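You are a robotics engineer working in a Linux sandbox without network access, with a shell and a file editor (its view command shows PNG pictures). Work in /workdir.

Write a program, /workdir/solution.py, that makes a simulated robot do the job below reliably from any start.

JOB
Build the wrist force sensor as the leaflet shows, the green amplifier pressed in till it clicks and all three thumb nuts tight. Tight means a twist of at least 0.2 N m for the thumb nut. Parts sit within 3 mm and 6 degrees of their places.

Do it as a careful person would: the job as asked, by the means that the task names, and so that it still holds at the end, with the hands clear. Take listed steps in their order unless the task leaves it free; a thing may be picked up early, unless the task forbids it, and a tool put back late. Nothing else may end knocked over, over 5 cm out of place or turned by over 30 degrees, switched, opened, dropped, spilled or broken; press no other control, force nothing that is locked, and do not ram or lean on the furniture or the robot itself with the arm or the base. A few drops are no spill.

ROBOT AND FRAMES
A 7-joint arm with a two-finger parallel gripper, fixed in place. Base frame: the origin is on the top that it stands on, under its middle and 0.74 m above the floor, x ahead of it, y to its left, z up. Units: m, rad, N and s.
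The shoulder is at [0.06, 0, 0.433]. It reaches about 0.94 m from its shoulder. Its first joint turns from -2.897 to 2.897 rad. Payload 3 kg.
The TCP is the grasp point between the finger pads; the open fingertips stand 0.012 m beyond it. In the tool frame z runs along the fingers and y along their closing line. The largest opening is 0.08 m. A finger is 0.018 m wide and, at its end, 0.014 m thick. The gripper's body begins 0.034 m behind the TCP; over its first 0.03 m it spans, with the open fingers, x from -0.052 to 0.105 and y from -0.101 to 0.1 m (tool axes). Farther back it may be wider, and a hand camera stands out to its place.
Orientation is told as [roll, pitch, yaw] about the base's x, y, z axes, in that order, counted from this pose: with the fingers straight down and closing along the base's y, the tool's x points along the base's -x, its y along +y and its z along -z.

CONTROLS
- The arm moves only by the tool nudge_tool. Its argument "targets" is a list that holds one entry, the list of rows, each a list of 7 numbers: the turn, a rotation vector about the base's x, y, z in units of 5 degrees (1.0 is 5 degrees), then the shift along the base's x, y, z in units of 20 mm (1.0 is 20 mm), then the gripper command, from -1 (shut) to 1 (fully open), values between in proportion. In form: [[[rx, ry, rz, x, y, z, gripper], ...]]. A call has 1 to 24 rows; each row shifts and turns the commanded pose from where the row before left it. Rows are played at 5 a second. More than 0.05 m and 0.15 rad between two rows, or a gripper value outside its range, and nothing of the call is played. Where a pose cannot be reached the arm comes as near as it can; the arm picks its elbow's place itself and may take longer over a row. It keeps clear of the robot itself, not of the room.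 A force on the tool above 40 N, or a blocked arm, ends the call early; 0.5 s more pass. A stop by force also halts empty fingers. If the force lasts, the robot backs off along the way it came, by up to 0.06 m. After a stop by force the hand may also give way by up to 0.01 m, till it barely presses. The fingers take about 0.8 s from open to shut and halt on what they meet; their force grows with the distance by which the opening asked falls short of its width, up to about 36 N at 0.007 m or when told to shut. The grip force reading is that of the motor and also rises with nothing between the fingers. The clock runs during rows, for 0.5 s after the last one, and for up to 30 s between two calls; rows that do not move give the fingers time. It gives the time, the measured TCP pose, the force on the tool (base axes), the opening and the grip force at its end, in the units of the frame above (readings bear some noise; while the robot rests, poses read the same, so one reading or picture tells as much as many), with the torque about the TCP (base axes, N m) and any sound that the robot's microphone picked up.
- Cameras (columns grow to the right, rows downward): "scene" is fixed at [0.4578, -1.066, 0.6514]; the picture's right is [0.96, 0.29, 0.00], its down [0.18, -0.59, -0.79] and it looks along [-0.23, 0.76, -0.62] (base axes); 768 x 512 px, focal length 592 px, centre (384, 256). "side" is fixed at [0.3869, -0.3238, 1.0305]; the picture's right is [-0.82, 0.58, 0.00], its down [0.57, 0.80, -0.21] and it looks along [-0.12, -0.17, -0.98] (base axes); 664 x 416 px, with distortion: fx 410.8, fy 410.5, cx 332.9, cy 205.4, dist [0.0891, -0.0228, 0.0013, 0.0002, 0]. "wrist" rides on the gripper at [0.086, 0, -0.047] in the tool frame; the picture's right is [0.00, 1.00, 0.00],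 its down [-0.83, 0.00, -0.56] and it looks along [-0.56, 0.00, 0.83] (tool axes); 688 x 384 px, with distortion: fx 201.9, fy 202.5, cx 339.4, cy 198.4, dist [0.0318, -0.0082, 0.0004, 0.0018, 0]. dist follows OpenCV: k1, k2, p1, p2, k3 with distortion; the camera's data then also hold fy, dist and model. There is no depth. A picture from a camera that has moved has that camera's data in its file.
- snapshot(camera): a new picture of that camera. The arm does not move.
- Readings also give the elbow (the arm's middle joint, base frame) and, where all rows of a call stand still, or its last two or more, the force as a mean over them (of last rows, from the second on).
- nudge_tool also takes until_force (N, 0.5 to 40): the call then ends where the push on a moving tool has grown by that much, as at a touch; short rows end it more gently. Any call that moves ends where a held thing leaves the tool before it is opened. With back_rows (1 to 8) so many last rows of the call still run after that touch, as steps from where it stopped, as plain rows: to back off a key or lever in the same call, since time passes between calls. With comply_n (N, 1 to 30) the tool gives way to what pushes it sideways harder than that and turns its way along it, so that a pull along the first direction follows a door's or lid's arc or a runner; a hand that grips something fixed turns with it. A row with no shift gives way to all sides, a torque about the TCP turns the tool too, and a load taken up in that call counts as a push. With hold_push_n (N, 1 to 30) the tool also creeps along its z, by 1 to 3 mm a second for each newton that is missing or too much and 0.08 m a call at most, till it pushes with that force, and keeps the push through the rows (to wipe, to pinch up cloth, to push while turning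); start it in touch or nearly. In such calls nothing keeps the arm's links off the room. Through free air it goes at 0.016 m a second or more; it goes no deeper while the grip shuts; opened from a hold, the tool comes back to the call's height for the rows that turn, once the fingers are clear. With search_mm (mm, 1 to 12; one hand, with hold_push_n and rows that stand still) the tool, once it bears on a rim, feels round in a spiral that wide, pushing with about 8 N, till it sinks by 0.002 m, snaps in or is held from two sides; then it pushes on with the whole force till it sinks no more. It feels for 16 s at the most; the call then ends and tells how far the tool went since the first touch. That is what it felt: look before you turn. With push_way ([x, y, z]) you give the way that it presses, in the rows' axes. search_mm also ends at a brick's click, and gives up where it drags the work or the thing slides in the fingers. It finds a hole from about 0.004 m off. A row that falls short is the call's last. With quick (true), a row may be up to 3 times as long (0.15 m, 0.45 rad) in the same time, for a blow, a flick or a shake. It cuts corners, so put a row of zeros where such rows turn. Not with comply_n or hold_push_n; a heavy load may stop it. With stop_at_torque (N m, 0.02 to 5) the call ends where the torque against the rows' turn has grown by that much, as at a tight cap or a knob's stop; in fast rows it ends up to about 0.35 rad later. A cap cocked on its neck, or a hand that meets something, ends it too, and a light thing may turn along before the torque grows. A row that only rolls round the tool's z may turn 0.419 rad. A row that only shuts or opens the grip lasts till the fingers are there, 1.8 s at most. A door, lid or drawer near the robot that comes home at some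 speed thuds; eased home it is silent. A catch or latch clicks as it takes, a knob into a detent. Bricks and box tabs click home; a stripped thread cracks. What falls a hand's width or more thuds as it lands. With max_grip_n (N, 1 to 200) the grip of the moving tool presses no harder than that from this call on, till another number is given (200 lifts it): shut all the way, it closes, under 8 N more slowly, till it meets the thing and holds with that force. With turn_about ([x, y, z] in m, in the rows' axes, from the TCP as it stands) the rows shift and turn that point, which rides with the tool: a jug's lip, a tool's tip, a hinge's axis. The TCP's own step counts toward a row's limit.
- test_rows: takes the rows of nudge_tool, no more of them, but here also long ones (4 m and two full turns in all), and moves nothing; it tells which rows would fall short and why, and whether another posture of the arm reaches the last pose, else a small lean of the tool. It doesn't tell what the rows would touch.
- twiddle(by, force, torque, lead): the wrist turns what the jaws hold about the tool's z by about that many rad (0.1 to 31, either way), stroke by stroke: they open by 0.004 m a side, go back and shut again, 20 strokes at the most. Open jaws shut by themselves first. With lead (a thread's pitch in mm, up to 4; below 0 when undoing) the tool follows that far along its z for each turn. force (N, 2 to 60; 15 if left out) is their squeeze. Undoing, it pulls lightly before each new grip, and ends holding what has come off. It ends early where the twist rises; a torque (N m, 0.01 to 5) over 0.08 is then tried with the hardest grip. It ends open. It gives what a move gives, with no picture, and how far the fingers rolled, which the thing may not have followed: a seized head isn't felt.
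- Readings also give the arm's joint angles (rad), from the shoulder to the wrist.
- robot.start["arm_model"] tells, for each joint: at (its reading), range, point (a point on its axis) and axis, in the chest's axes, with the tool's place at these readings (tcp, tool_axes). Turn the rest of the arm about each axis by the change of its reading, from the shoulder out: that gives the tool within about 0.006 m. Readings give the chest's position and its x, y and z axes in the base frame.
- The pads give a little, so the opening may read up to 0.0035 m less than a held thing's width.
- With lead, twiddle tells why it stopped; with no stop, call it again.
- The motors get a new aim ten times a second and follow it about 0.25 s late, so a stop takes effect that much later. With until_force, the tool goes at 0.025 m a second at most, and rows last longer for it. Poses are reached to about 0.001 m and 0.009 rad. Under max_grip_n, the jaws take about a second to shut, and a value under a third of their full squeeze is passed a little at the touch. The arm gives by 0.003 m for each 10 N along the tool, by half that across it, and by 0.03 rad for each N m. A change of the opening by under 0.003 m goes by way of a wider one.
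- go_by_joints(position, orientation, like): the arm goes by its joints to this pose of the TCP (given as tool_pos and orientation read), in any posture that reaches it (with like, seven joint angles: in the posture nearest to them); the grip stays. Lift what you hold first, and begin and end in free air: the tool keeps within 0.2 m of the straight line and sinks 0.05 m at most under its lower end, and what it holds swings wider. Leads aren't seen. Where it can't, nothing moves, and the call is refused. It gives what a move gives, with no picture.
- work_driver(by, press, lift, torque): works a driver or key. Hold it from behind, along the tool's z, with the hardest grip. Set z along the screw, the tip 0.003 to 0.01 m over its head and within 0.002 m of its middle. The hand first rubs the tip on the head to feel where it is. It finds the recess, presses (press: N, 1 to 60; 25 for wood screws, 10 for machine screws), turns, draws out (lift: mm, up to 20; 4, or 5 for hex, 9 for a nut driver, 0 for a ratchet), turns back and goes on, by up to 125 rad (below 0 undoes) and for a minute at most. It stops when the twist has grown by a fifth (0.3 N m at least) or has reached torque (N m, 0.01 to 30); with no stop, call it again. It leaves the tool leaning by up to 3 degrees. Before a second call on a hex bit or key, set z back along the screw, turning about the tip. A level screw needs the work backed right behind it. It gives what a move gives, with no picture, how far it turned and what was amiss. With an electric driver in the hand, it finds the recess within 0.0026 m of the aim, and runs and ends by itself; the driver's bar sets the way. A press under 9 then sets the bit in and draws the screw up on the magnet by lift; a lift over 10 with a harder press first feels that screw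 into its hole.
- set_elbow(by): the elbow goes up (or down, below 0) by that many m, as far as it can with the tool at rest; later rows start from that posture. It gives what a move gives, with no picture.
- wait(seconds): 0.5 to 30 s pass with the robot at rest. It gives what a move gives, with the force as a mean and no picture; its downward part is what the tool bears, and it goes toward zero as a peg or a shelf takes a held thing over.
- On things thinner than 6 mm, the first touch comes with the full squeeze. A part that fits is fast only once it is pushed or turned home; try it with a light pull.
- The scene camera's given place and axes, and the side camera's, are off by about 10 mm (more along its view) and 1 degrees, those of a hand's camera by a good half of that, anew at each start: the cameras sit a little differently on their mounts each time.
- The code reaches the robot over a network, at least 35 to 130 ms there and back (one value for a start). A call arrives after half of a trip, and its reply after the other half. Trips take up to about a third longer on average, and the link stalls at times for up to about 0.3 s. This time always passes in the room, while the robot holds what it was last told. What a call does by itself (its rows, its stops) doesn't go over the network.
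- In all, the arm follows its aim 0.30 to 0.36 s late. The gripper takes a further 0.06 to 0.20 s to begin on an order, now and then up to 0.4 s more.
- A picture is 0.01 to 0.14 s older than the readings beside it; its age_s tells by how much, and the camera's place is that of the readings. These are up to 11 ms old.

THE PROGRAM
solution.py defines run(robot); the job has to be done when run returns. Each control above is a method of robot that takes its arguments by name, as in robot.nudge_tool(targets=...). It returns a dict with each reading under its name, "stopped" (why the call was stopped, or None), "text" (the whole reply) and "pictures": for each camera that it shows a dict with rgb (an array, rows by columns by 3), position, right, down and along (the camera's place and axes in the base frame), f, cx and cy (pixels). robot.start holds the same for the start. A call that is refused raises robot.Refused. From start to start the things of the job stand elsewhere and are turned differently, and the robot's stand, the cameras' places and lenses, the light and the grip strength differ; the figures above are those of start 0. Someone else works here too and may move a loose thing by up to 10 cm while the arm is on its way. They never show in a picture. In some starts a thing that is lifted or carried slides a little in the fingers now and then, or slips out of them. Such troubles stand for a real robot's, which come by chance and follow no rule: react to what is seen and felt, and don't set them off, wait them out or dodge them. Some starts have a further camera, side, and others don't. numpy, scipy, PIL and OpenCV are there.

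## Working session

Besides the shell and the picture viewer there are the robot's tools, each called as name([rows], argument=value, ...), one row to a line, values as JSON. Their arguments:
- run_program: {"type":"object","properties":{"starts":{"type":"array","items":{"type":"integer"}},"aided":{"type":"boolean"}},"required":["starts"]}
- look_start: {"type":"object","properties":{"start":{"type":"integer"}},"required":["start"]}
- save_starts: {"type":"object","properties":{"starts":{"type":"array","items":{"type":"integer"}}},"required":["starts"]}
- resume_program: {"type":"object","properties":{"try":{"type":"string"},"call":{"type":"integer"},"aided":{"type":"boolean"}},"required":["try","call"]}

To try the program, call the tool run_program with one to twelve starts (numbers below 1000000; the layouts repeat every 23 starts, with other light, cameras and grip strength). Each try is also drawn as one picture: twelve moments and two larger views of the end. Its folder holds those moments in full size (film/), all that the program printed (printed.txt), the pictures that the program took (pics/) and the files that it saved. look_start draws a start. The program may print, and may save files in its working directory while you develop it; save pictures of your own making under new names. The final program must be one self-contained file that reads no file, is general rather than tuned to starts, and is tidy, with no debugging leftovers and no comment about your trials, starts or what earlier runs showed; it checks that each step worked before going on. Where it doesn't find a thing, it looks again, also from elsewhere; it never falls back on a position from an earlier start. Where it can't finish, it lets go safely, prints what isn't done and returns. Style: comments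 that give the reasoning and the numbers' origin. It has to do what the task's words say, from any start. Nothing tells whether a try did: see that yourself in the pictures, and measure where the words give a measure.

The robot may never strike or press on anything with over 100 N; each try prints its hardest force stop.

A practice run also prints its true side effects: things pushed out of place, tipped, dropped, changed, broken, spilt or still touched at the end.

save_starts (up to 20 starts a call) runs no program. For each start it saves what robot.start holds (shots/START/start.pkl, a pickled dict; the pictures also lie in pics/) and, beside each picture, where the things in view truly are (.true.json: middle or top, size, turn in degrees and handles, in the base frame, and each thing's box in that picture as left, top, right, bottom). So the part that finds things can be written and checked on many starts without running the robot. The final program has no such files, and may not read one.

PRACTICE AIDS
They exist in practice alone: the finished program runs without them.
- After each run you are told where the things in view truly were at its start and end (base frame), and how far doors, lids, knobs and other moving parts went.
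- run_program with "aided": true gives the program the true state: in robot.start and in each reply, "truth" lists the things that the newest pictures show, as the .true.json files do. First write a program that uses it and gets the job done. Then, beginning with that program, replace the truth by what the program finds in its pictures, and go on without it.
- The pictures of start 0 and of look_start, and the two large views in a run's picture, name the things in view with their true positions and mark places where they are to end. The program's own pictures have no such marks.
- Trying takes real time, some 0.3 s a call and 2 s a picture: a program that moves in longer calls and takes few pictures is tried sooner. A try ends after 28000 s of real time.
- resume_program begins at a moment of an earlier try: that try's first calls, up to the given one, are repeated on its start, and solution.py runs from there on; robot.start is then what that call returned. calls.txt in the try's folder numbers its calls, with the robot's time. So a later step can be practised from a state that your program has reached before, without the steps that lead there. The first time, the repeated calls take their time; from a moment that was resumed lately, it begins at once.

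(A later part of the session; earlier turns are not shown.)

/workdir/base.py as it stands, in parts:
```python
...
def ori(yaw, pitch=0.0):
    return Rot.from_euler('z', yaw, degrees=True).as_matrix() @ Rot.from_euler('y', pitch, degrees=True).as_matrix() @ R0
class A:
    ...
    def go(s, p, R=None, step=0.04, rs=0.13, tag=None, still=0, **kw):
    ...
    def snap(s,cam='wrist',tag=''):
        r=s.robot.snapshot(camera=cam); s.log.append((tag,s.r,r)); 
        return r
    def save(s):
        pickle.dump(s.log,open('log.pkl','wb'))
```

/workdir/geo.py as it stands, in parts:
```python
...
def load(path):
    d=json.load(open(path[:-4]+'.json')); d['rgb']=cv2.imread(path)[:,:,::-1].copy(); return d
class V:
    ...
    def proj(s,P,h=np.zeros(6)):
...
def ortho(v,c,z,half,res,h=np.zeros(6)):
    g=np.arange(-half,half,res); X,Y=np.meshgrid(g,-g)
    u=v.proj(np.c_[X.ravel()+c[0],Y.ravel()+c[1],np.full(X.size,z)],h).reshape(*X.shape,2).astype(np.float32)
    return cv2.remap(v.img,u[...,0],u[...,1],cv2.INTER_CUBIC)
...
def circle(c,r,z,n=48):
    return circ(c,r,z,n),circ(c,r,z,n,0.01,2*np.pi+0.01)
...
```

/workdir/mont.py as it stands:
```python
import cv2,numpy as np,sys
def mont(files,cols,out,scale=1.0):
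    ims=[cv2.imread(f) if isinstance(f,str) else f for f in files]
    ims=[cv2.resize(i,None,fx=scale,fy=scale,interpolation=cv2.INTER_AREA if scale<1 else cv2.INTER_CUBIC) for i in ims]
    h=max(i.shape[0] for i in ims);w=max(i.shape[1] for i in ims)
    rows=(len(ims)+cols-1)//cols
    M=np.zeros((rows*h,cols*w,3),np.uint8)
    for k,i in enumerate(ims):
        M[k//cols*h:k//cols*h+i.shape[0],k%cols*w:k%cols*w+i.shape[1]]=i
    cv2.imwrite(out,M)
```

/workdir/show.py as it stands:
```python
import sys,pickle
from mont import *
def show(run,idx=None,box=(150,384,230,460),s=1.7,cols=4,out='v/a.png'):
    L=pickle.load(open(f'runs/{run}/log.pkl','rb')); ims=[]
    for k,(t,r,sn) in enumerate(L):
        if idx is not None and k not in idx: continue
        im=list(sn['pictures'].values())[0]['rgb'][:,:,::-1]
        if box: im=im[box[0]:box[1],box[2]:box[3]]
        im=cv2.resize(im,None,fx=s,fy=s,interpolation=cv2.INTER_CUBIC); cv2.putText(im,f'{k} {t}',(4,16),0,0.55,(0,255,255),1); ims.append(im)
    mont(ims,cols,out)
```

View /workdir/v/a.png

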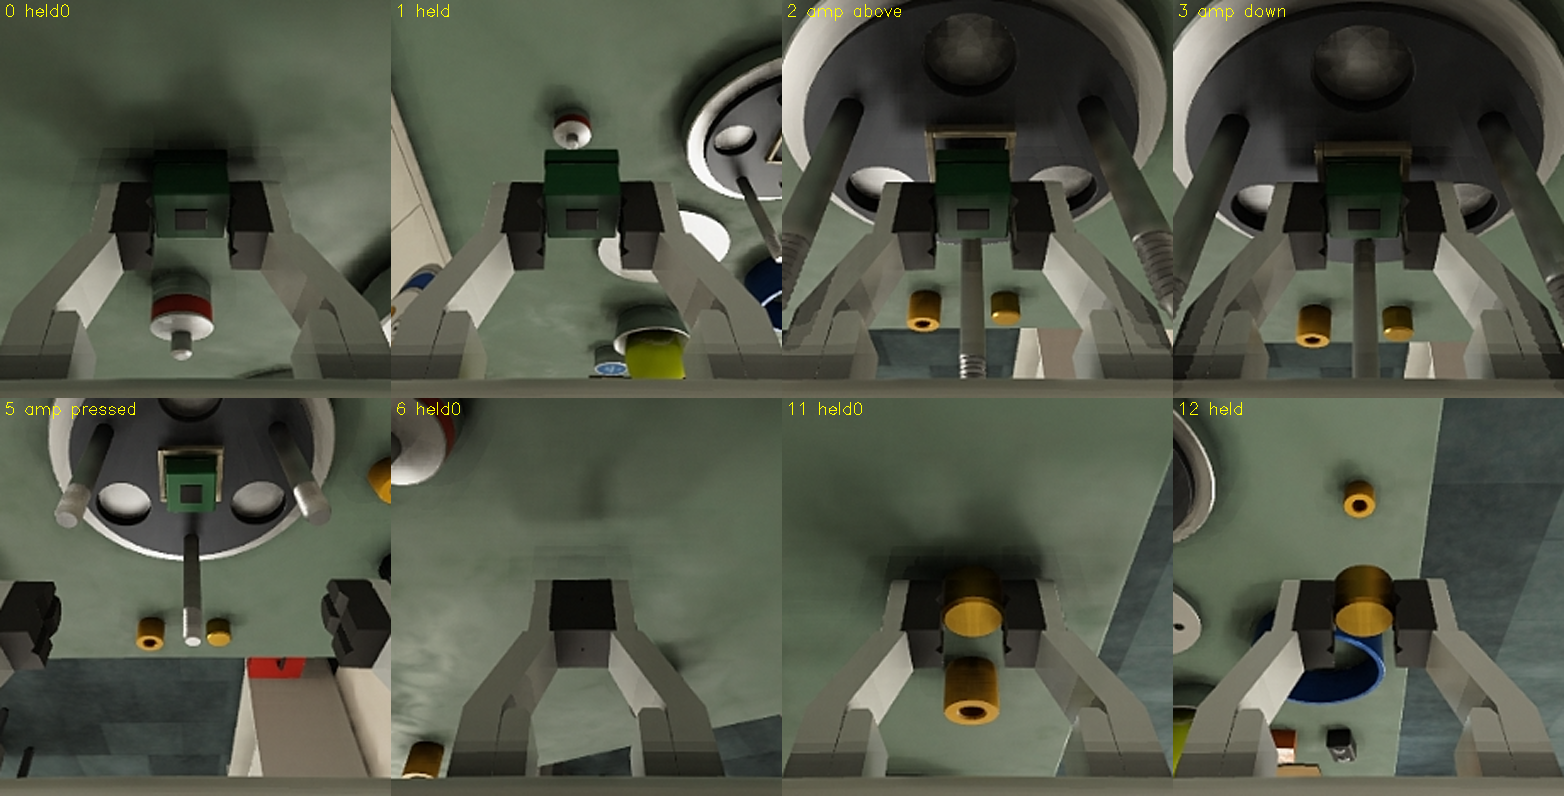

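```bash
cd /workdir; cat > t4.py <<'E'
from geo import *
from mont import mont
def plan(v,c,z,half,res):
    g=np.arange(-half,half+1e-9,res); X,Y=np.meshgrid(g,g)
    P=np.c_[X.ravel()+c[0],Y.ravel()+c[1],np.full(X.size,z)]
    q=(P-v.p0)@v.R0; ok=(q[:,2]>0.02)&(np.hypot(q[:,0],q[:,1])<2.0*q[:,2])
    u=v.proj(P); H,W=v.img.shape[:2]
    ok&=(u[:,0]>1)&(u[:,0]<W-2)&(u[:,1]>1)&(u[:,1]<H-2)
    u=u.reshape(*X.shape,2).astype(np.float32)
    return cv2.remap(v.img.astype(np.float32),u[...,0],u[...,1],cv2.INTER_LINEAR),ok.reshape(X.shape),P.reshape(*X.shape,3)
def sector(img,res,r0,r1,a0=0,a1=7):
    n=int(r1/res)+1; g=np.arange(-n,n+1)*res; X,Y=np.meshgrid(g,g); r=np.hypot(X,Y); a=np.arctan2(Y,X)%(2*np.pi)
    k=((r>=r0)&(r<=r1)&(a>=a0)&(a<a1)).astype(np.float32); return cv2.filter2D(img,-1,k/k.sum())
def flange(v):
    res=0.004
    im,ok,P=plan(v,(0.06,0),0.02,0.9,res)
    L=np.log(im.mean(2)+8)
    steps=[]
    for k in range(8):
        a=(k*np.pi/4,(k+1)*np.pi/4)
        steps.append(sector(L,res,0.078,0.10,*a)-sector(L,res,0.02,0.05,*a))
    s=np.sort(steps,0)[1]
    s=np.minimum(s,0.5)+np.clip(sector(L,res,0.009,0.016)-sector(L,res,0.02,0.028),-1,0.5)
    s[sector(ok.astype(np.float32),res,0,0.09)<0.98]=-9
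    i=np.unravel_index(s.argmax(),s.shape); s2=s.copy(); s2[np.linalg.norm(P-P[i],axis=2)<0.08]=-9
    return P[i][:2],s[i],s2.max()
for i in range(23):
    o=[]
    for c in ('scene','side','wrist'):
        p,s,s2=flange(V(load(f'shots/{i}/pics/000_{c}.png'))); o.append('%s %.2f/%.2f'%(np.round(p,3),s,s2))
    print(i,*o,sep=' | ')
E
time python3 t4.py
```

```text
0 | [ 0.232 -0.376] 1.00/0.76 | [ 0.24  -0.396] 1.00/0.68 | [ 0.884 -0.456] 0.64/0.64
1 | [ 0.252 -0.408] 0.98/0.63 | [ 0.232 -0.396] 1.00/0.61 | [ 0.324 -0.236] 0.86/0.66
2 | [0.408 0.256] 1.00/0.86 | [0.396 0.24 ] 1.00/0.52 | [ 0.84 -0.1 ] 0.80/0.73
3 | [ 0.216 -0.392] 1.00/0.68 | [ 0.228 -0.388] 1.00/0.56 | [ 0.172 -0.38 ] 0.92/0.81
4 | [ 0.032 -0.06 ] 0.69/0.68 | [ 0.376 -0.288] 1.00/0.62 | [ 0.352 -0.292] 0.98/0.75
5 | [ 0.216 -0.396] 1.00/0.82 | [ 0.248 -0.396] 1.00/0.72 | [ 0.184 -0.388] 0.77/0.70
6 | [0.384 0.172] 1.00/0.58 | [0.396 0.188] 1.00/0.62 | [ 0.916 -0.448] 0.78/0.73
7 | [ 0.224 -0.372] 0.98/0.93 | [ 0.232 -0.396] 1.00/0.56 | [ 0.548 -0.228] 0.71/0.71
8 | [ 0.224 -0.4  ] 1.00/0.67 | [ 0.24  -0.396] 0.98/0.75 | [ 0.58  -0.156] 0.69/0.69
9 | [ 0.348 -0.276] 1.00/0.68 | [ 0.352 -0.296] 1.00/0.78 | [0.848 0.58 ] 0.78/0.68
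10 | [ 0.224 -0.4  ] 0.98/0.97 | [ 0.24  -0.388] 1.00/0.57 | [ 0.8   -0.152] 0.58/0.55
11 | [ 0.248 -0.404] 1.00/0.68 | [ 0.236 -0.396] 0.87/0.55 | [ 0.836 -0.056] 0.68/0.58
12 | [ 0.244 -0.388] 1.00/0.74 | [ 0.24  -0.396] 1.00/0.65 | [ 0.308 -0.636] 0.80/0.73
13 | [ 0.232 -0.396] 0.85/0.80 | [ 0.24 -0.4 ] 1.00/0.58 | [0.948 0.236] 1.00/0.67
14 | [-0.324  0.316] 0.75/0.69 | [ 0.232 -0.396] 0.79/0.58 | [ 0.844 -0.004] 0.74/0.70
15 | [ 0.236 -0.376] 0.93/0.63 | [ 0.224 -0.384] 1.00/0.57 | [ 0.232 -0.388] 0.78/0.66
16 | [ 0.208 -0.376] 1.00/0.95 | [ 0.232 -0.396] 1.00/0.55 | [ 0.24  -0.392] 1.00/0.77
17 | [ 0.216 -0.396] 0.95/0.69 | [ 0.236 -0.404] 0.82/0.63 | [0.836 0.068] 0.69/0.68
18 | [0.328 0.28 ] 0.99/0.87 | [0.344 0.28 ] 1.00/0.60 | [0.348 0.284] 1.00/0.65
19 | [0.404 0.22 ] 1.00/0.77 | [0.4   0.212] 1.00/0.53 | [ 0.552 -0.408] 0.83/0.82
20 | [ 0.248 -0.396] 1.00/0.83 | [ 0.184 -0.408] 0.78/0.67 | [ 0.24 -0.4 ] 1.00/0.75
21 | [ 0.352 -0.276] 1.00/0.77 | [ 0.352 -0.26 ] 0.70/0.70 | [ 0.348 -0.292] 1.00/0.75
22 | [ 0.2   -0.404] 1.00/0.58 | [ 0.18  -0.392] 1.00/0.62 | [ 0.136 -0.4  ] 0.86/0.70
real	0m29.982s
user	0m36.332s
sys	0m3.300s
```

```bash
cd /workdir; cat > t5.py <<'E'
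from geo import *
FL={2:(0.395,0.235),18:(0.345,0.285),21:(0.355,-0.285),4:(0.355,-0.285),9:(0.355,-0.285),6:(0.395,0.185),19:(0.395,0.215)}
for i in range(23):
    o=[]
    for c in ('scene','side'):
        v=V(load(f'shots/{i}/pics/000_{c}.png')); f=FL.get(i,(0.235,-0.395))
        im=ortho(v,f,0,0.16,0.004).reshape(-1,3).astype(float); m=np.median(im,0)
        o.append('%s a %.2f b %.2f'%(m.astype(int),np.log(m[0]/m[1]),np.log(m[2]/m[1])))
    print(i,*o,sep=' | ')
E
python3 t5.py; python3 -c "
from mont import *
mont([f'shots/{i}/pics/000_wrist.png' for i in [3,4,15,16,18,20,21,22,5]],3,'v/a.png',0.75)"
```

```text
0 | [74 85 67] a -0.14 b -0.24 | [ 94 108  86] a -0.14 b -0.23
1 | [ 99 111  92] a -0.11 b -0.19 | [79 83 65] a -0.05 b -0.24
2 | [67 81 71] a -0.19 b -0.13 | [84 99 84] a -0.16 b -0.16
3 | [74 90 74] a -0.20 b -0.20 | [113 131 106] a -0.15 b -0.21
4 | [100 114  93] a -0.13 b -0.20 | [78 92 75] a -0.17 b -0.20
5 | [88 97 77] a -0.10 b -0.23 | [ 94 100  81] a -0.06 b -0.21
6 | [83 92 73] a -0.10 b -0.23 | [83 92 74] a -0.10 b -0.22
7 | [58 69 57] a -0.17 b -0.19 | [65 77 64] a -0.17 b -0.18
8 | [88 96 78] a -0.09 b -0.21 | [80 84 66] a -0.05 b -0.24
9 | [100 114  98] a -0.13 b -0.15 | [87 99 84] a -0.13 b -0.16
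10 | [61 73 61] a -0.18 b -0.18 | [70 80 65] a -0.13 b -0.21
11 | [80 88 74] a -0.10 b -0.17 | [86 96 80] a -0.11 b -0.18
12 | [67 76 62] a -0.13 b -0.20 | [68 76 60] a -0.11 b -0.24
13 | [64 74 61] a -0.15 b -0.19 | [63 72 60] a -0.13 b -0.18
14 | [70 72 54] a -0.03 b -0.29 | [66 70 52] a -0.06 b -0.30
15 | [53 60 47] a -0.12 b -0.24 | [63 72 57] a -0.13 b -0.23
16 | [63 68 53] a -0.08 b -0.25 | [73 78 62] a -0.07 b -0.23
17 | [88 94 74] a -0.07 b -0.24 | [92 98 76] a -0.06 b -0.25
18 | [58 67 52] a -0.14 b -0.25 | [67 77 59] a -0.14 b -0.27
19 | [84 96 82] a -0.13 b -0.16 | [74 86 74] a -0.15 b -0.15
20 | [70 78 64] a -0.11 b -0.20 | [61 70 59] a -0.14 b -0.17
21 | [76 88 69] a -0.15 b -0.24 | [82 90 71] a -0.09 b -0.24
22 | [105 123 106] a -0.16 b -0.15 | [ 93 104  85] a -0.11 b -0.20
```

View /workdir/v/a.png

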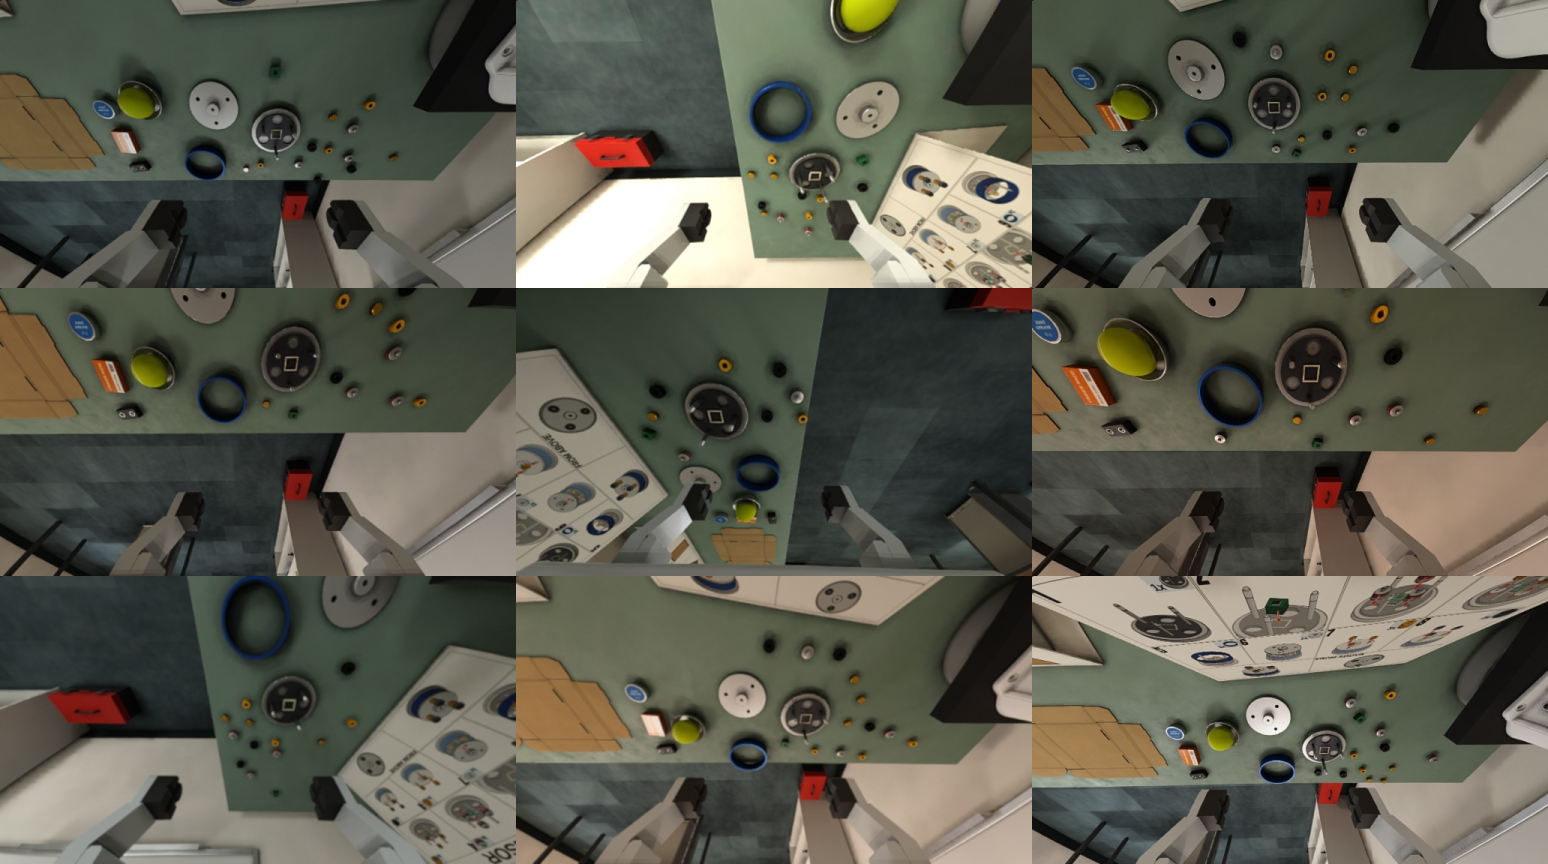

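```bash
cd /workdir; cat > kin.py <<'E'
import pickle,json,numpy as np
from scipy.spatial.transform import Rotation as Rot
from scipy.optimize import least_squares
am=pickle.load(open('shots/0/start.pkl','rb'))['arm_model']
lo,hi=np.array(am['range']).T
def fk(q,pts=False):
    R=np.eye(3); t=np.zeros(3); P=[]
    for a,p,d in zip(np.array(am['axis']),np.array(am['point']),q-np.array(am['at'])):
        P.append(R@p+t+[0,0,0.433])
        S=Rot.from_rotvec(a/np.linalg.norm(a)*d).as_matrix(); t=R@(p-S@p)+t; R=R@S
    out=R@np.array(am['tcp'])+t+[0,0,0.433],R@np.array(am['tool_axes']).T
    return (out,P) if pts else out
def ik(p,R,q0):
    def f(q):
        a,B=fk(q); return np.r_[(a-p)*5,Rot.from_matrix(B@R.T).as_rotvec(),(q-q0)*0.002]
    r=least_squares(f,np.clip(q0,lo+.011,hi-.011),bounds=(lo+.01,hi-.01)); return r.x,np.linalg.norm(r.fun[:6])
def truth(i):
    T={}
    for c in ['scene','side','wrist']:
        for t in json.load(open(f'shots/{i}/pics/000_{c}.true.json'))['things']: T[(t['name'],tuple(t['centre']))]=t
    return list(T.values())
if __name__=='__main__':
    R0=np.diag([-1.,1,-1])
    for r in (0.3,0.26,0.24,0.22,0.2,0.18,0.16):
        for z in (0.016,0.06,0.13,0.3):
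            o=[]
            for q0 in ([0,0.6,0,2.8,0,-0.3,0],[0.3,0.7,-0.3,2.7,2.5,0.3,-2.5]):
                q,e=ik(np.array([0.06+r,0,z]),R0,np.array(q0)); o.append('%s %.3f'%(np.round(q,2).tolist(),e))
            print(r,z,*o)
    for i in range(23):
        o=[]
        for t in truth(i):
            if 'leaf' in t['name']: continue
            x,y=t['centre'][:2]; r=np.hypot(x-0.06,y); d=np.hypot(max(x-0.14,-0.2-x,0),max(y-0.22,-0.13-y,0))
            if r<0.25 or d<0.09 or r>0.68: o.append('%s(%.3f,%.3f) r%.2f d%.3f'%(t['name'].split()[-1],x,y,r,d))
        print(i,*o)
E
python3 kin.py
```

```text
0.3 0.016 [0.0, 0.74, 0.0, 2.77, 0.0, -0.37, 0.0] 0.000 [0.16, 0.76, 0.02, 2.37, 2.5, -0.02, -2.33] 0.000
0.3 0.06 [0.0, 0.55, 0.0, 2.86, 0.0, -0.27, 0.0] 0.000 [0.04, 0.63, 0.11, 2.42, 2.54, -0.11, -2.41] 0.000
0.3 0.13 [0.0, 0.21, -0.0, 2.98, 0.0, -0.05, 0.0] 0.000 [-0.14, 0.43, 0.24, 2.46, 2.77, -0.27, -2.71] 0.000
0.3 0.3 [0.0, -0.57, 0.0, 3.0, 0.0, 0.71, 0.0] 0.000 [1.17, -0.16, -1.06, 2.56, 2.85, -0.57, -2.8] 0.133
0.26 0.016 [0.0, 0.78, 0.0, 2.86, 0.0, -0.49, 0.0] 0.000 [0.28, 0.74, -0.07, 2.48, 2.56, 0.09, -2.33] 0.000
0.26 0.06 [0.0, 0.57, 0.0, 2.96, 0.0, -0.39, 0.0] 0.000 [0.19, 0.59, 0.0, 2.55, 2.53, -0.0, -2.34] 0.000
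0.26 0.13 [0.2, 0.22, -0.42, 3.03, -0.81, -0.12, 0.59] 0.000 [-0.1, 0.37, 0.22, 2.6, 2.72, -0.2, -2.62] 0.000
0.26 0.3 [0.83, -1.21, -1.07, 3.03, -1.03, 1.27, 0.73] 0.000 [0.8, -0.22, -0.69, 2.67, 2.85, -0.57, -2.78] 0.118
0.24 0.016 [0.0, 0.81, 0.0, 2.89, 0.0, -0.56, 0.0] 0.000 [0.34, 0.73, -0.11, 2.53, 2.6, 0.14, -2.35] 0.000
0.24 0.06 [0.0, 0.6, 0.0, 3.0, 0.0, -0.45, 0.0] 0.000 [0.26, 0.57, -0.05, 2.61, 2.56, 0.05, -2.34] 0.000
0.24 0.13 [-0.37, 0.24, -0.0, 2.91, -1.72, -0.0, 1.35] 0.000 [-0.07, 0.34, 0.21, 2.67, 2.69, -0.16, -2.56] 0.000
0.24 0.3 [1.0, -1.72, -1.24, 3.03, -1.24, 1.76, 0.89] 0.020 [0.69, -0.27, -0.57, 2.73, 2.85, -0.57, -2.77] 0.115
0.22 0.016 [0.0, 0.81, 0.0, 2.92, 0.0, -0.57, 0.0] 0.030 [0.38, 0.73, -0.13, 2.58, 2.65, 0.19, -2.38] 0.000
0.22 0.06 [0.23, 0.65, -0.27, 3.03, -0.32, -0.54, 0.29] 0.000 [0.33, 0.56, -0.09, 2.66, 2.6, 0.1, -2.35] 0.000
0.22 0.13 [-0.61, 0.23, 0.21, 2.93, -1.88, 0.05, 1.47] 0.000 [-0.01, 0.31, 0.18, 2.74, 2.66, -0.12, -2.5] 0.000
0.22 0.3 [1.0, -1.72, -1.21, 3.03, -1.18, 1.8, 0.9] 0.082 [0.61, -0.31, -0.48, 2.79, 2.85, -0.57, -2.76] 0.114
0.2 0.016 [0.0, 0.81, 0.0, 2.95, 0.0, -0.57, 0.0] 0.064 [0.41, 0.73, -0.15, 2.63, 2.69, 0.24, -2.4] 0.000
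0.2 0.06 [0.39, 0.7, -0.44, 3.03, -0.54, -0.57, 0.5] 0.040 [0.38, 0.56, -0.13, 2.71, 2.64, 0.14, -2.38] 0.000
0.2 0.13 [-0.79, 0.23, 0.35, 2.96, -2.01, 0.09, 1.56] 0.000 [0.07, 0.28, 0.14, 2.8, 2.62, -0.07, -2.42] 0.000
0.2 0.3 [1.0, -1.72, -1.18, 3.03, -1.12, 1.84, 0.91] 0.143 [0.55, -0.36, -0.41, 2.85, 2.85, -0.57, -2.75] 0.118
0.18 0.016 [0.0, 0.82, 0.0, 2.98, 0.0, -0.57, 0.0] 0.099 [0.44, 0.73, -0.16, 2.68, 2.74, 0.28, -2.43] 0.000
0.18 0.06 [0.45, 0.73, -0.52, 3.03, -0.67, -0.57, 0.61] 0.090 [0.42, 0.56, -0.16, 2.76, 2.69, 0.19, -2.41] 0.000
0.18 0.13 [-0.94, 0.23, 0.46, 2.99, -2.12, 0.12, 1.63] 0.000 [0.19, 0.25, 0.06, 2.87, 2.61, -0.03, -2.37] 0.000
0.18 0.3 [1.0, -1.72, -1.15, 3.03, -1.06, 1.87, 0.92] 0.204 [0.51, -0.41, -0.36, 2.9, 2.85, -0.57, -2.73] 0.126
0.16 0.016 [0.0, 0.83, 0.0, 3.0, 0.0, -0.57, 0.0] 0.135 [0.47, 0.74, -0.17, 2.72, 2.78, 0.33, -2.46] 0.000
0.16 0.06 [0.49, 0.76, -0.57, 3.03, -0.77, -0.57, 0.7] 0.140 [0.46, 0.56, -0.17, 2.81, 2.74, 0.24, -2.44] 0.000
0.16 0.13 [-1.02, 0.23, 0.51, 3.03, -2.23, 0.14, 1.72] 0.000 [0.3, 0.23, -0.03, 2.92, 2.64, 0.01, -2.36] 0.000
0.16 0.3 [1.0, -1.72, -1.12, 3.03, -0.99, 1.9, 0.94] 0.265 [0.48, -0.46, -0.32, 2.96, 2.85, -0.57, -2.71] 0.139
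0 cell(0.271,-0.097) r0.23 d0.131 nut(0.070,-0.192) r0.19 d0.062
1 bush(0.091,-0.239) r0.24 d0.109 bush(0.261,-0.090) r0.22 d0.121 nut(0.151,-0.208) r0.23 d0.079 nut(0.209,-0.174) r0.23 d0.082
2 cell(0.273,0.110) r0.24 d0.133 cap(0.139,0.253) r0.27 d0.033
3 bush(0.164,-0.173) r0.20 d0.049
4 plate(0.192,-0.199) r0.24 d0.086
5 cell(0.289,-0.035) r0.23 d0.149
6 cell(0.183,0.190) r0.23 d0.043 bush(0.172,0.285) r0.31 d0.072
7 cap(0.226,-0.153) r0.23 d0.089 bush(0.173,-0.187) r0.22 d0.066
8
9 cap(0.580,-0.444) r0.68 d0.541 plate(0.178,-0.217) r0.25 d0.095 nut(0.693,-0.307) r0.70 d0.581 nut(0.640,-0.380) r0.69 d0.559
10 cell(0.086,-0.188) r0.19 d0.058 bush(0.124,-0.238) r0.25 d0.108
11 cell(0.225,-0.172) r0.24 d0.095 cap(0.099,-0.193) r0.20 d0.063 bush(0.115,-0.233) r0.24 d0.103
12 cap(0.086,-0.204) r0.21 d0.074
13 cap(0.257,-0.151) r0.25 d0.119
14 cap(0.085,-0.214) r0.22 d0.084 cell(0.208,-0.155) r0.21 d0.072 cap(0.222,-0.041) r0.17 d0.082
15 cap(0.156,-0.214) r0.23 d0.086
16 cell(0.219,-0.170) r0.23 d0.089 bush(0.171,-0.187) r0.22 d0.065 nut(0.114,-0.198) r0.21 d0.068
17 cap(0.278,-0.109) r0.24 d0.138 module(0.244,-0.163) r0.25 d0.109 nut(0.181,-0.204) r0.24 d0.085
18 cap(0.128,0.236) r0.25 d0.016
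19 bush(0.245,0.071) r0.20 d0.105 cap(0.004,0.224) r0.23 d0.004 nut(0.099,0.296) r0.30 d0.076
20 cell(0.385,-0.598) r0.68 d0.528
21 cell(0.636,-0.380) r0.69 d0.555 plate(0.139,-0.193) r0.21 d0.063 module(0.755,-0.282) r0.75 d0.634
22 cell(0.244,-0.139) r0.23 d0.104 bush(0.280,-0.052) r0.23 d0.140
```

```bash
cd /workdir; cat base.py > solution.py; cat >> solution.py <<'E'
def run(robot):
    a=A(robot)
    C=np.array(robot.start['pictures']['scene']['position'])
    p=[0.40,-0.76,0.42]
    a.go([0.45,-0.5,0.35],ori(-60)); 
    az=np.degrees(np.arctan2(C[1]-p[1],C[0]-p[0]))
    for yaw in (az,az+90,az+180,az-90):
        a.go(p,ori(az)); a.go(p,ori((yaw+az)/2)); a.go(p,ori(yaw),still=2,tag='hand'); a.snap('scene','hand %d'%(yaw-az))
        a.go(p,ori((yaw+az)/2))
    a.go(p,ori(az)); a.go([0.3,-0.4,0.3],ori(-60))
    for xy,yaw in (((0.1,-0.33),-90),((0.26,-0.26),-50),((0.37,-0.05),0),((0.37,0.1),0)):
        a.go([*xy,0.22],ori(yaw,30),still=2,tag='stand'); a.snap('wrist','stand')
    a.go([0.3,-0.3,0.3],ori(-50))
    a.save()
E
```

```text
(no output)
```

run_program(starts=[0])

```text
start 0: the program ran to its end; ended at 55 s after 32 calls; force stops 0; side effects: none; picture: runs/008_start0/film.png
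truly, at the start (base frame, m): load cell middle [0.271, -0.097, 0.013], turned 140.0 degrees; load cap middle [0.388, -0.374, 0.006], turned -122.0 degrees; preload bush middle [0.37, -0.264, 0.008], turned 47.0 degrees; load cell middle [0.223, -0.197, 0.013], turned 167.0 degrees; load cap middle [0.267, -0.23, 0.006], turned 11.0 degrees; preload bush middle [0.387, -0.425, 0.008], turned 64.0 degrees; load cell middle [0.092, -0.403, 0.013], turned -10.0 degrees; load cap middle [0.39, -0.215, 0.006], turned -107.0 degrees; preload bush middle [0.25, -0.291, 0.008], turned 110.0 degrees; housing ring middle [0.347, -0.6, 0.015], turned 95.0 degrees; tool plate middle [0.187, -0.552, 0.011], turned -168.0 degrees; amplifier module middle [0.091, -0.33, 0.008], turned -86.0 degrees; thumb nut middle [0.07, -0.192, 0.008], turned -95.0 degrees; thumb nut middle [0.359, -0.109, 0.008], turned -55.0 degrees; thumb nut middle [0.319, -0.264, 0.008], turned 125.0 degrees; sensor flange middle [0.235, -0.395, 0.039], turned 90.0 degrees
truly, at the end (base frame, m): load cell middle [0.271, -0.097, 0.013], turned 140.0 degrees; load cap middle [0.388, -0.374, 0.006], turned -122.0 degrees; preload bush middle [0.37, -0.264, 0.008], turned 47.0 degrees; load cell middle [0.223, -0.197, 0.013], turned 167.0 degrees; load cap middle [0.267, -0.23, 0.006], turned 11.0 degrees; preload bush middle [0.387, -0.425, 0.008], turned 64.0 degrees; load cell middle [0.092, -0.403, 0.013], turned -10.0 degrees; load cap middle [0.39, -0.215, 0.006], turned -107.0 degrees; preload bush middle [0.25, -0.291, 0.008], turned 110.0 degrees; housing ring middle [0.347, -0.6, 0.015], turned 95.0 degrees; tool plate middle [0.187, -0.552, 0.011], turned -168.0 degrees; amplifier module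 middle [0.091, -0.33, 0.008], turned -86.0 degrees; thumb nut middle [0.07, -0.192, 0.008], turned -95.0 degrees; thumb nut middle [0.359, -0.109, 0.008], turned -55.0 degrees; thumb nut middle [0.319, -0.264, 0.008], turned 125.0 degrees; sensor flange middle [0.235, -0.395, 0.039], turned 90.0 degrees
```

```bash
cd /workdir; cat runs/008_start0/out.txt; python3 -c "
from show import *
show('008_start0',[0,1,2,3],(0,400,184,584),1.6,2)"
```

```text
hand 6.8 [411.6, -701.4, 404.9] [0.0, -0.002, -1.314] F [0.6, 0.8, -0.4] T [-0.01, 0.0, 0.03] w 0.0799 0.0 
hand 13.2 [411.4, -701.2, 403.5] [0.0, 0.0, 0.26] F [0.0, -0.8, 0.8] T [0.0, 0.0, -0.01] w 0.0799 0.0 
hand 24.8 [410.8, -701.2, 404.0] [0.002, 0.0, 1.827] F [0.6, 0.0, 0.0] T [0.01, 0.01, 0.02] w 0.0799 0.0 
hand 36.0 [411.3, -701.3, 403.5] [0.002, -0.004, -2.88] F [0.0, 0.6, -0.6] T [0.03, -0.05, 0.0] w 0.0799 0.0 
stand 45.5 [109.8, -270.9, 203.0] [0.047, 0.52, -1.48] F [0.6, 0.5, 0.3] T [0.01, -0.01, 0.0] w 0.0799 0.1 
stand 47.8 [272.1, -200.3, 204.2] [0.04, 0.52, -0.792] F [0.4, 0.8, 0.6] T [-0.01, 0.0, -0.03] w 0.0799 0.1 
stand 50.4 [380.8, 9.7, 204.3] [0.047, 0.524, 0.087] F [0.3, 0.1, -0.1] T [0.02, 0.01, 0.0] w 0.0799 0.0 
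stand 52.0 [381.1, 131.4, 204.2] [0.037, 0.524, 0.077] F [0.4, -0.1, 0.4] T [-0.03, 0.02, 0.0] w 0.0799 0.0 STOP the forearm leant on something, up to 24 N stopped in row 5: the arm was blocked (forearm on something outside); the commanded pose is now the measured one
```

View /workdir/v/a.png

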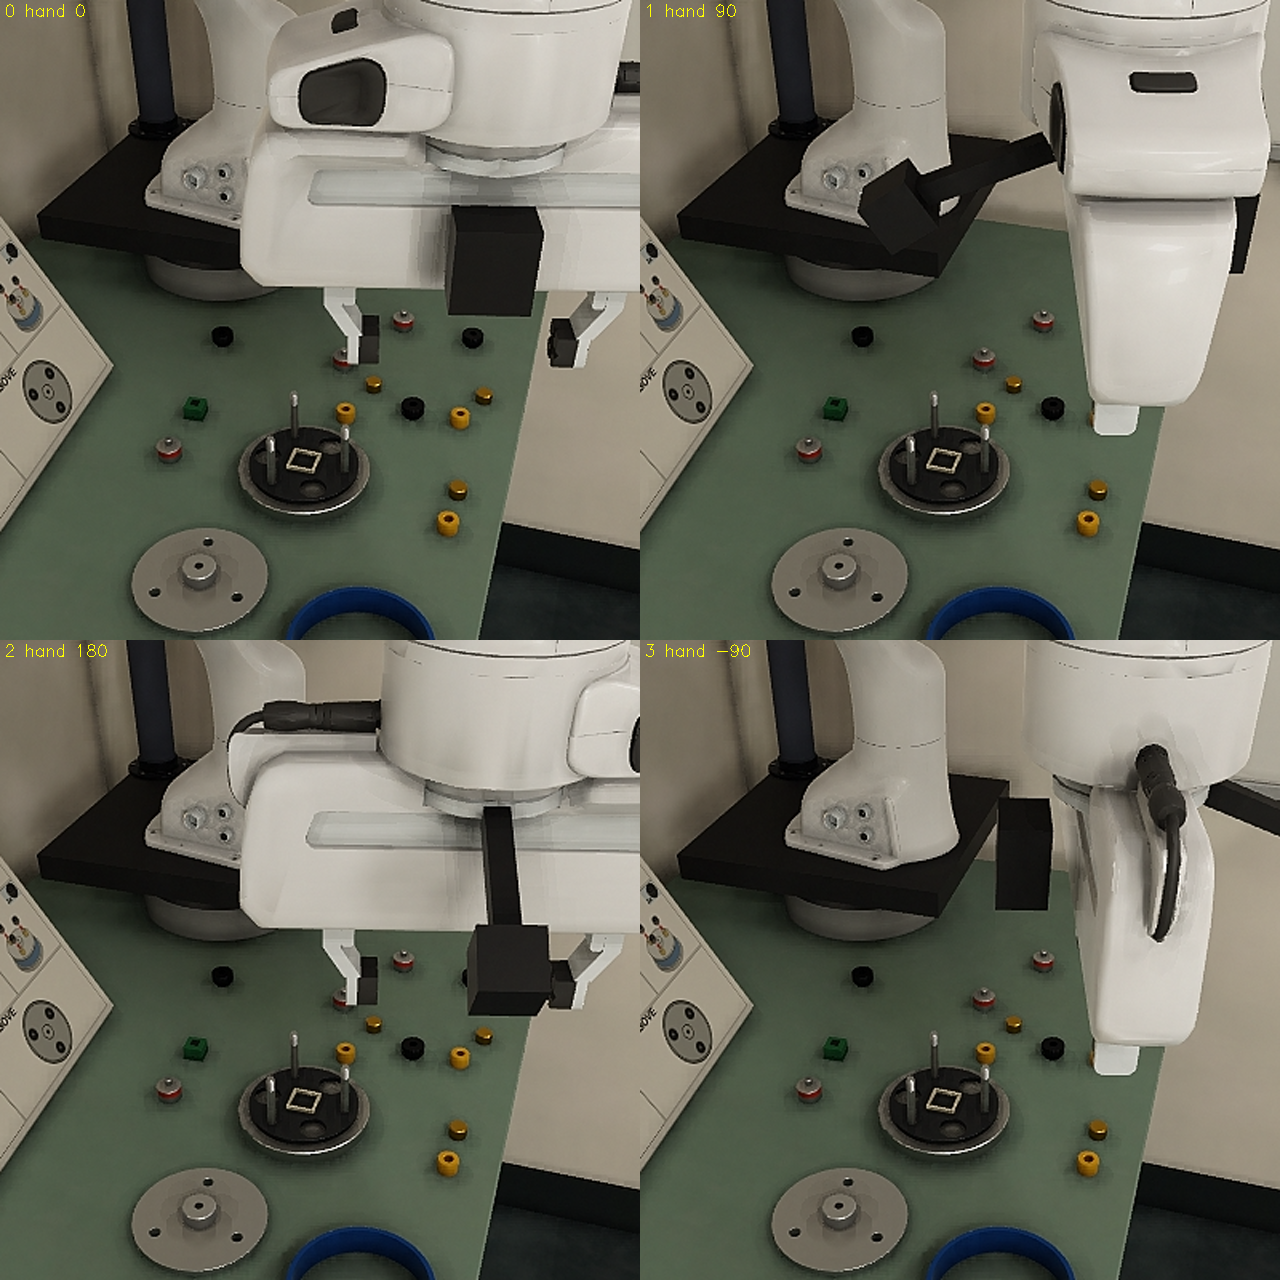

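```bash
cd /workdir; cat > t6.py <<'E'
from geo import *
from mont import mont
L=pickle.load(open('runs/008_start0/log.pkl','rb'))
x=pickle.load(open('x.pkl','rb')); h=np.array([x['h%d'%i] for i in range(6)])
def box(lo,hi):
    C=np.array([[a,b,c] for a in (lo[0],hi[0]) for b in (lo[1],hi[1]) for c in (lo[2],hi[2])])
    return [np.linspace(C[i],C[j],30) for i in range(8) for j in range(i) if bin(i^j).count('1')==1]
ims=[]
for t,r,s in L[4:]:
    v=V(s['pictures']['wrist']); im=np.clip(255*(v.img[:,:,::-1]/255)**0.55,0,255).astype(np.uint8).copy()
    for e in box((-0.2,-0.14,0.07),(0.14,0.2,0.1)):
        q=(e-v.p0)@v.R0; e=e[np.hypot(q[:,0],q[:,1])<2*q[:,2]]
        for u in v.proj(e,h): cv2.circle(im,tuple(int(round(a)) for a in u),1,(0,0,255),-1)
    ims.append(im[:220])
R0=np.diag([-1.,1,-1])
ims2=[]
for t,r,s in L[:4]:
    v=V(s['pictures']['scene']); im=np.clip(255*(v.img[:,:,::-1]/255)**0.6,0,255).astype(np.uint8).copy()
    p=np.array(r['tool_pos']); R=Rot.from_euler('xyz',r['orientation']).as_matrix()@R0
    tip=v.proj((p+R@[0,0,0.012])[None])[0]; sh=np.array([481,226])-tip; 
    Rc=Rot.from_euler('y',-34,degrees=True).as_matrix()
    E=box((-0.052,-0.016,-0.10),(-0.034,0.016,-0.055))+box((-0.02,-0.101,-0.10),(0.02,0.1,-0.034))+box((-0.009,-0.054,-0.005),(0.009,0.054,0.012))+[e@Rc.T+[0.086,0,-0.047] for e in box((-0.013,-0.013,-0.026),(0.013,0.013,0))]
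    for e in E:
        for u in v.proj(e@R.T+p)+sh: cv2.circle(im,tuple(int(round(a)) for a in u),0,(0,0,255),-1)
    ims2.append(cv2.resize(im[40:290,300:644],None,fx=2,fy=2))
    print(sh)
mont(ims,2,'v/a.png'); mont(ims2,2,'v/b.png')
E
python3 t6.py
```

```text
[16.94454094 -4.48578572]
[17.31507618 -5.79000666]
[18.0797531  -5.11602814]
[17.5322876 -5.8593488]
```

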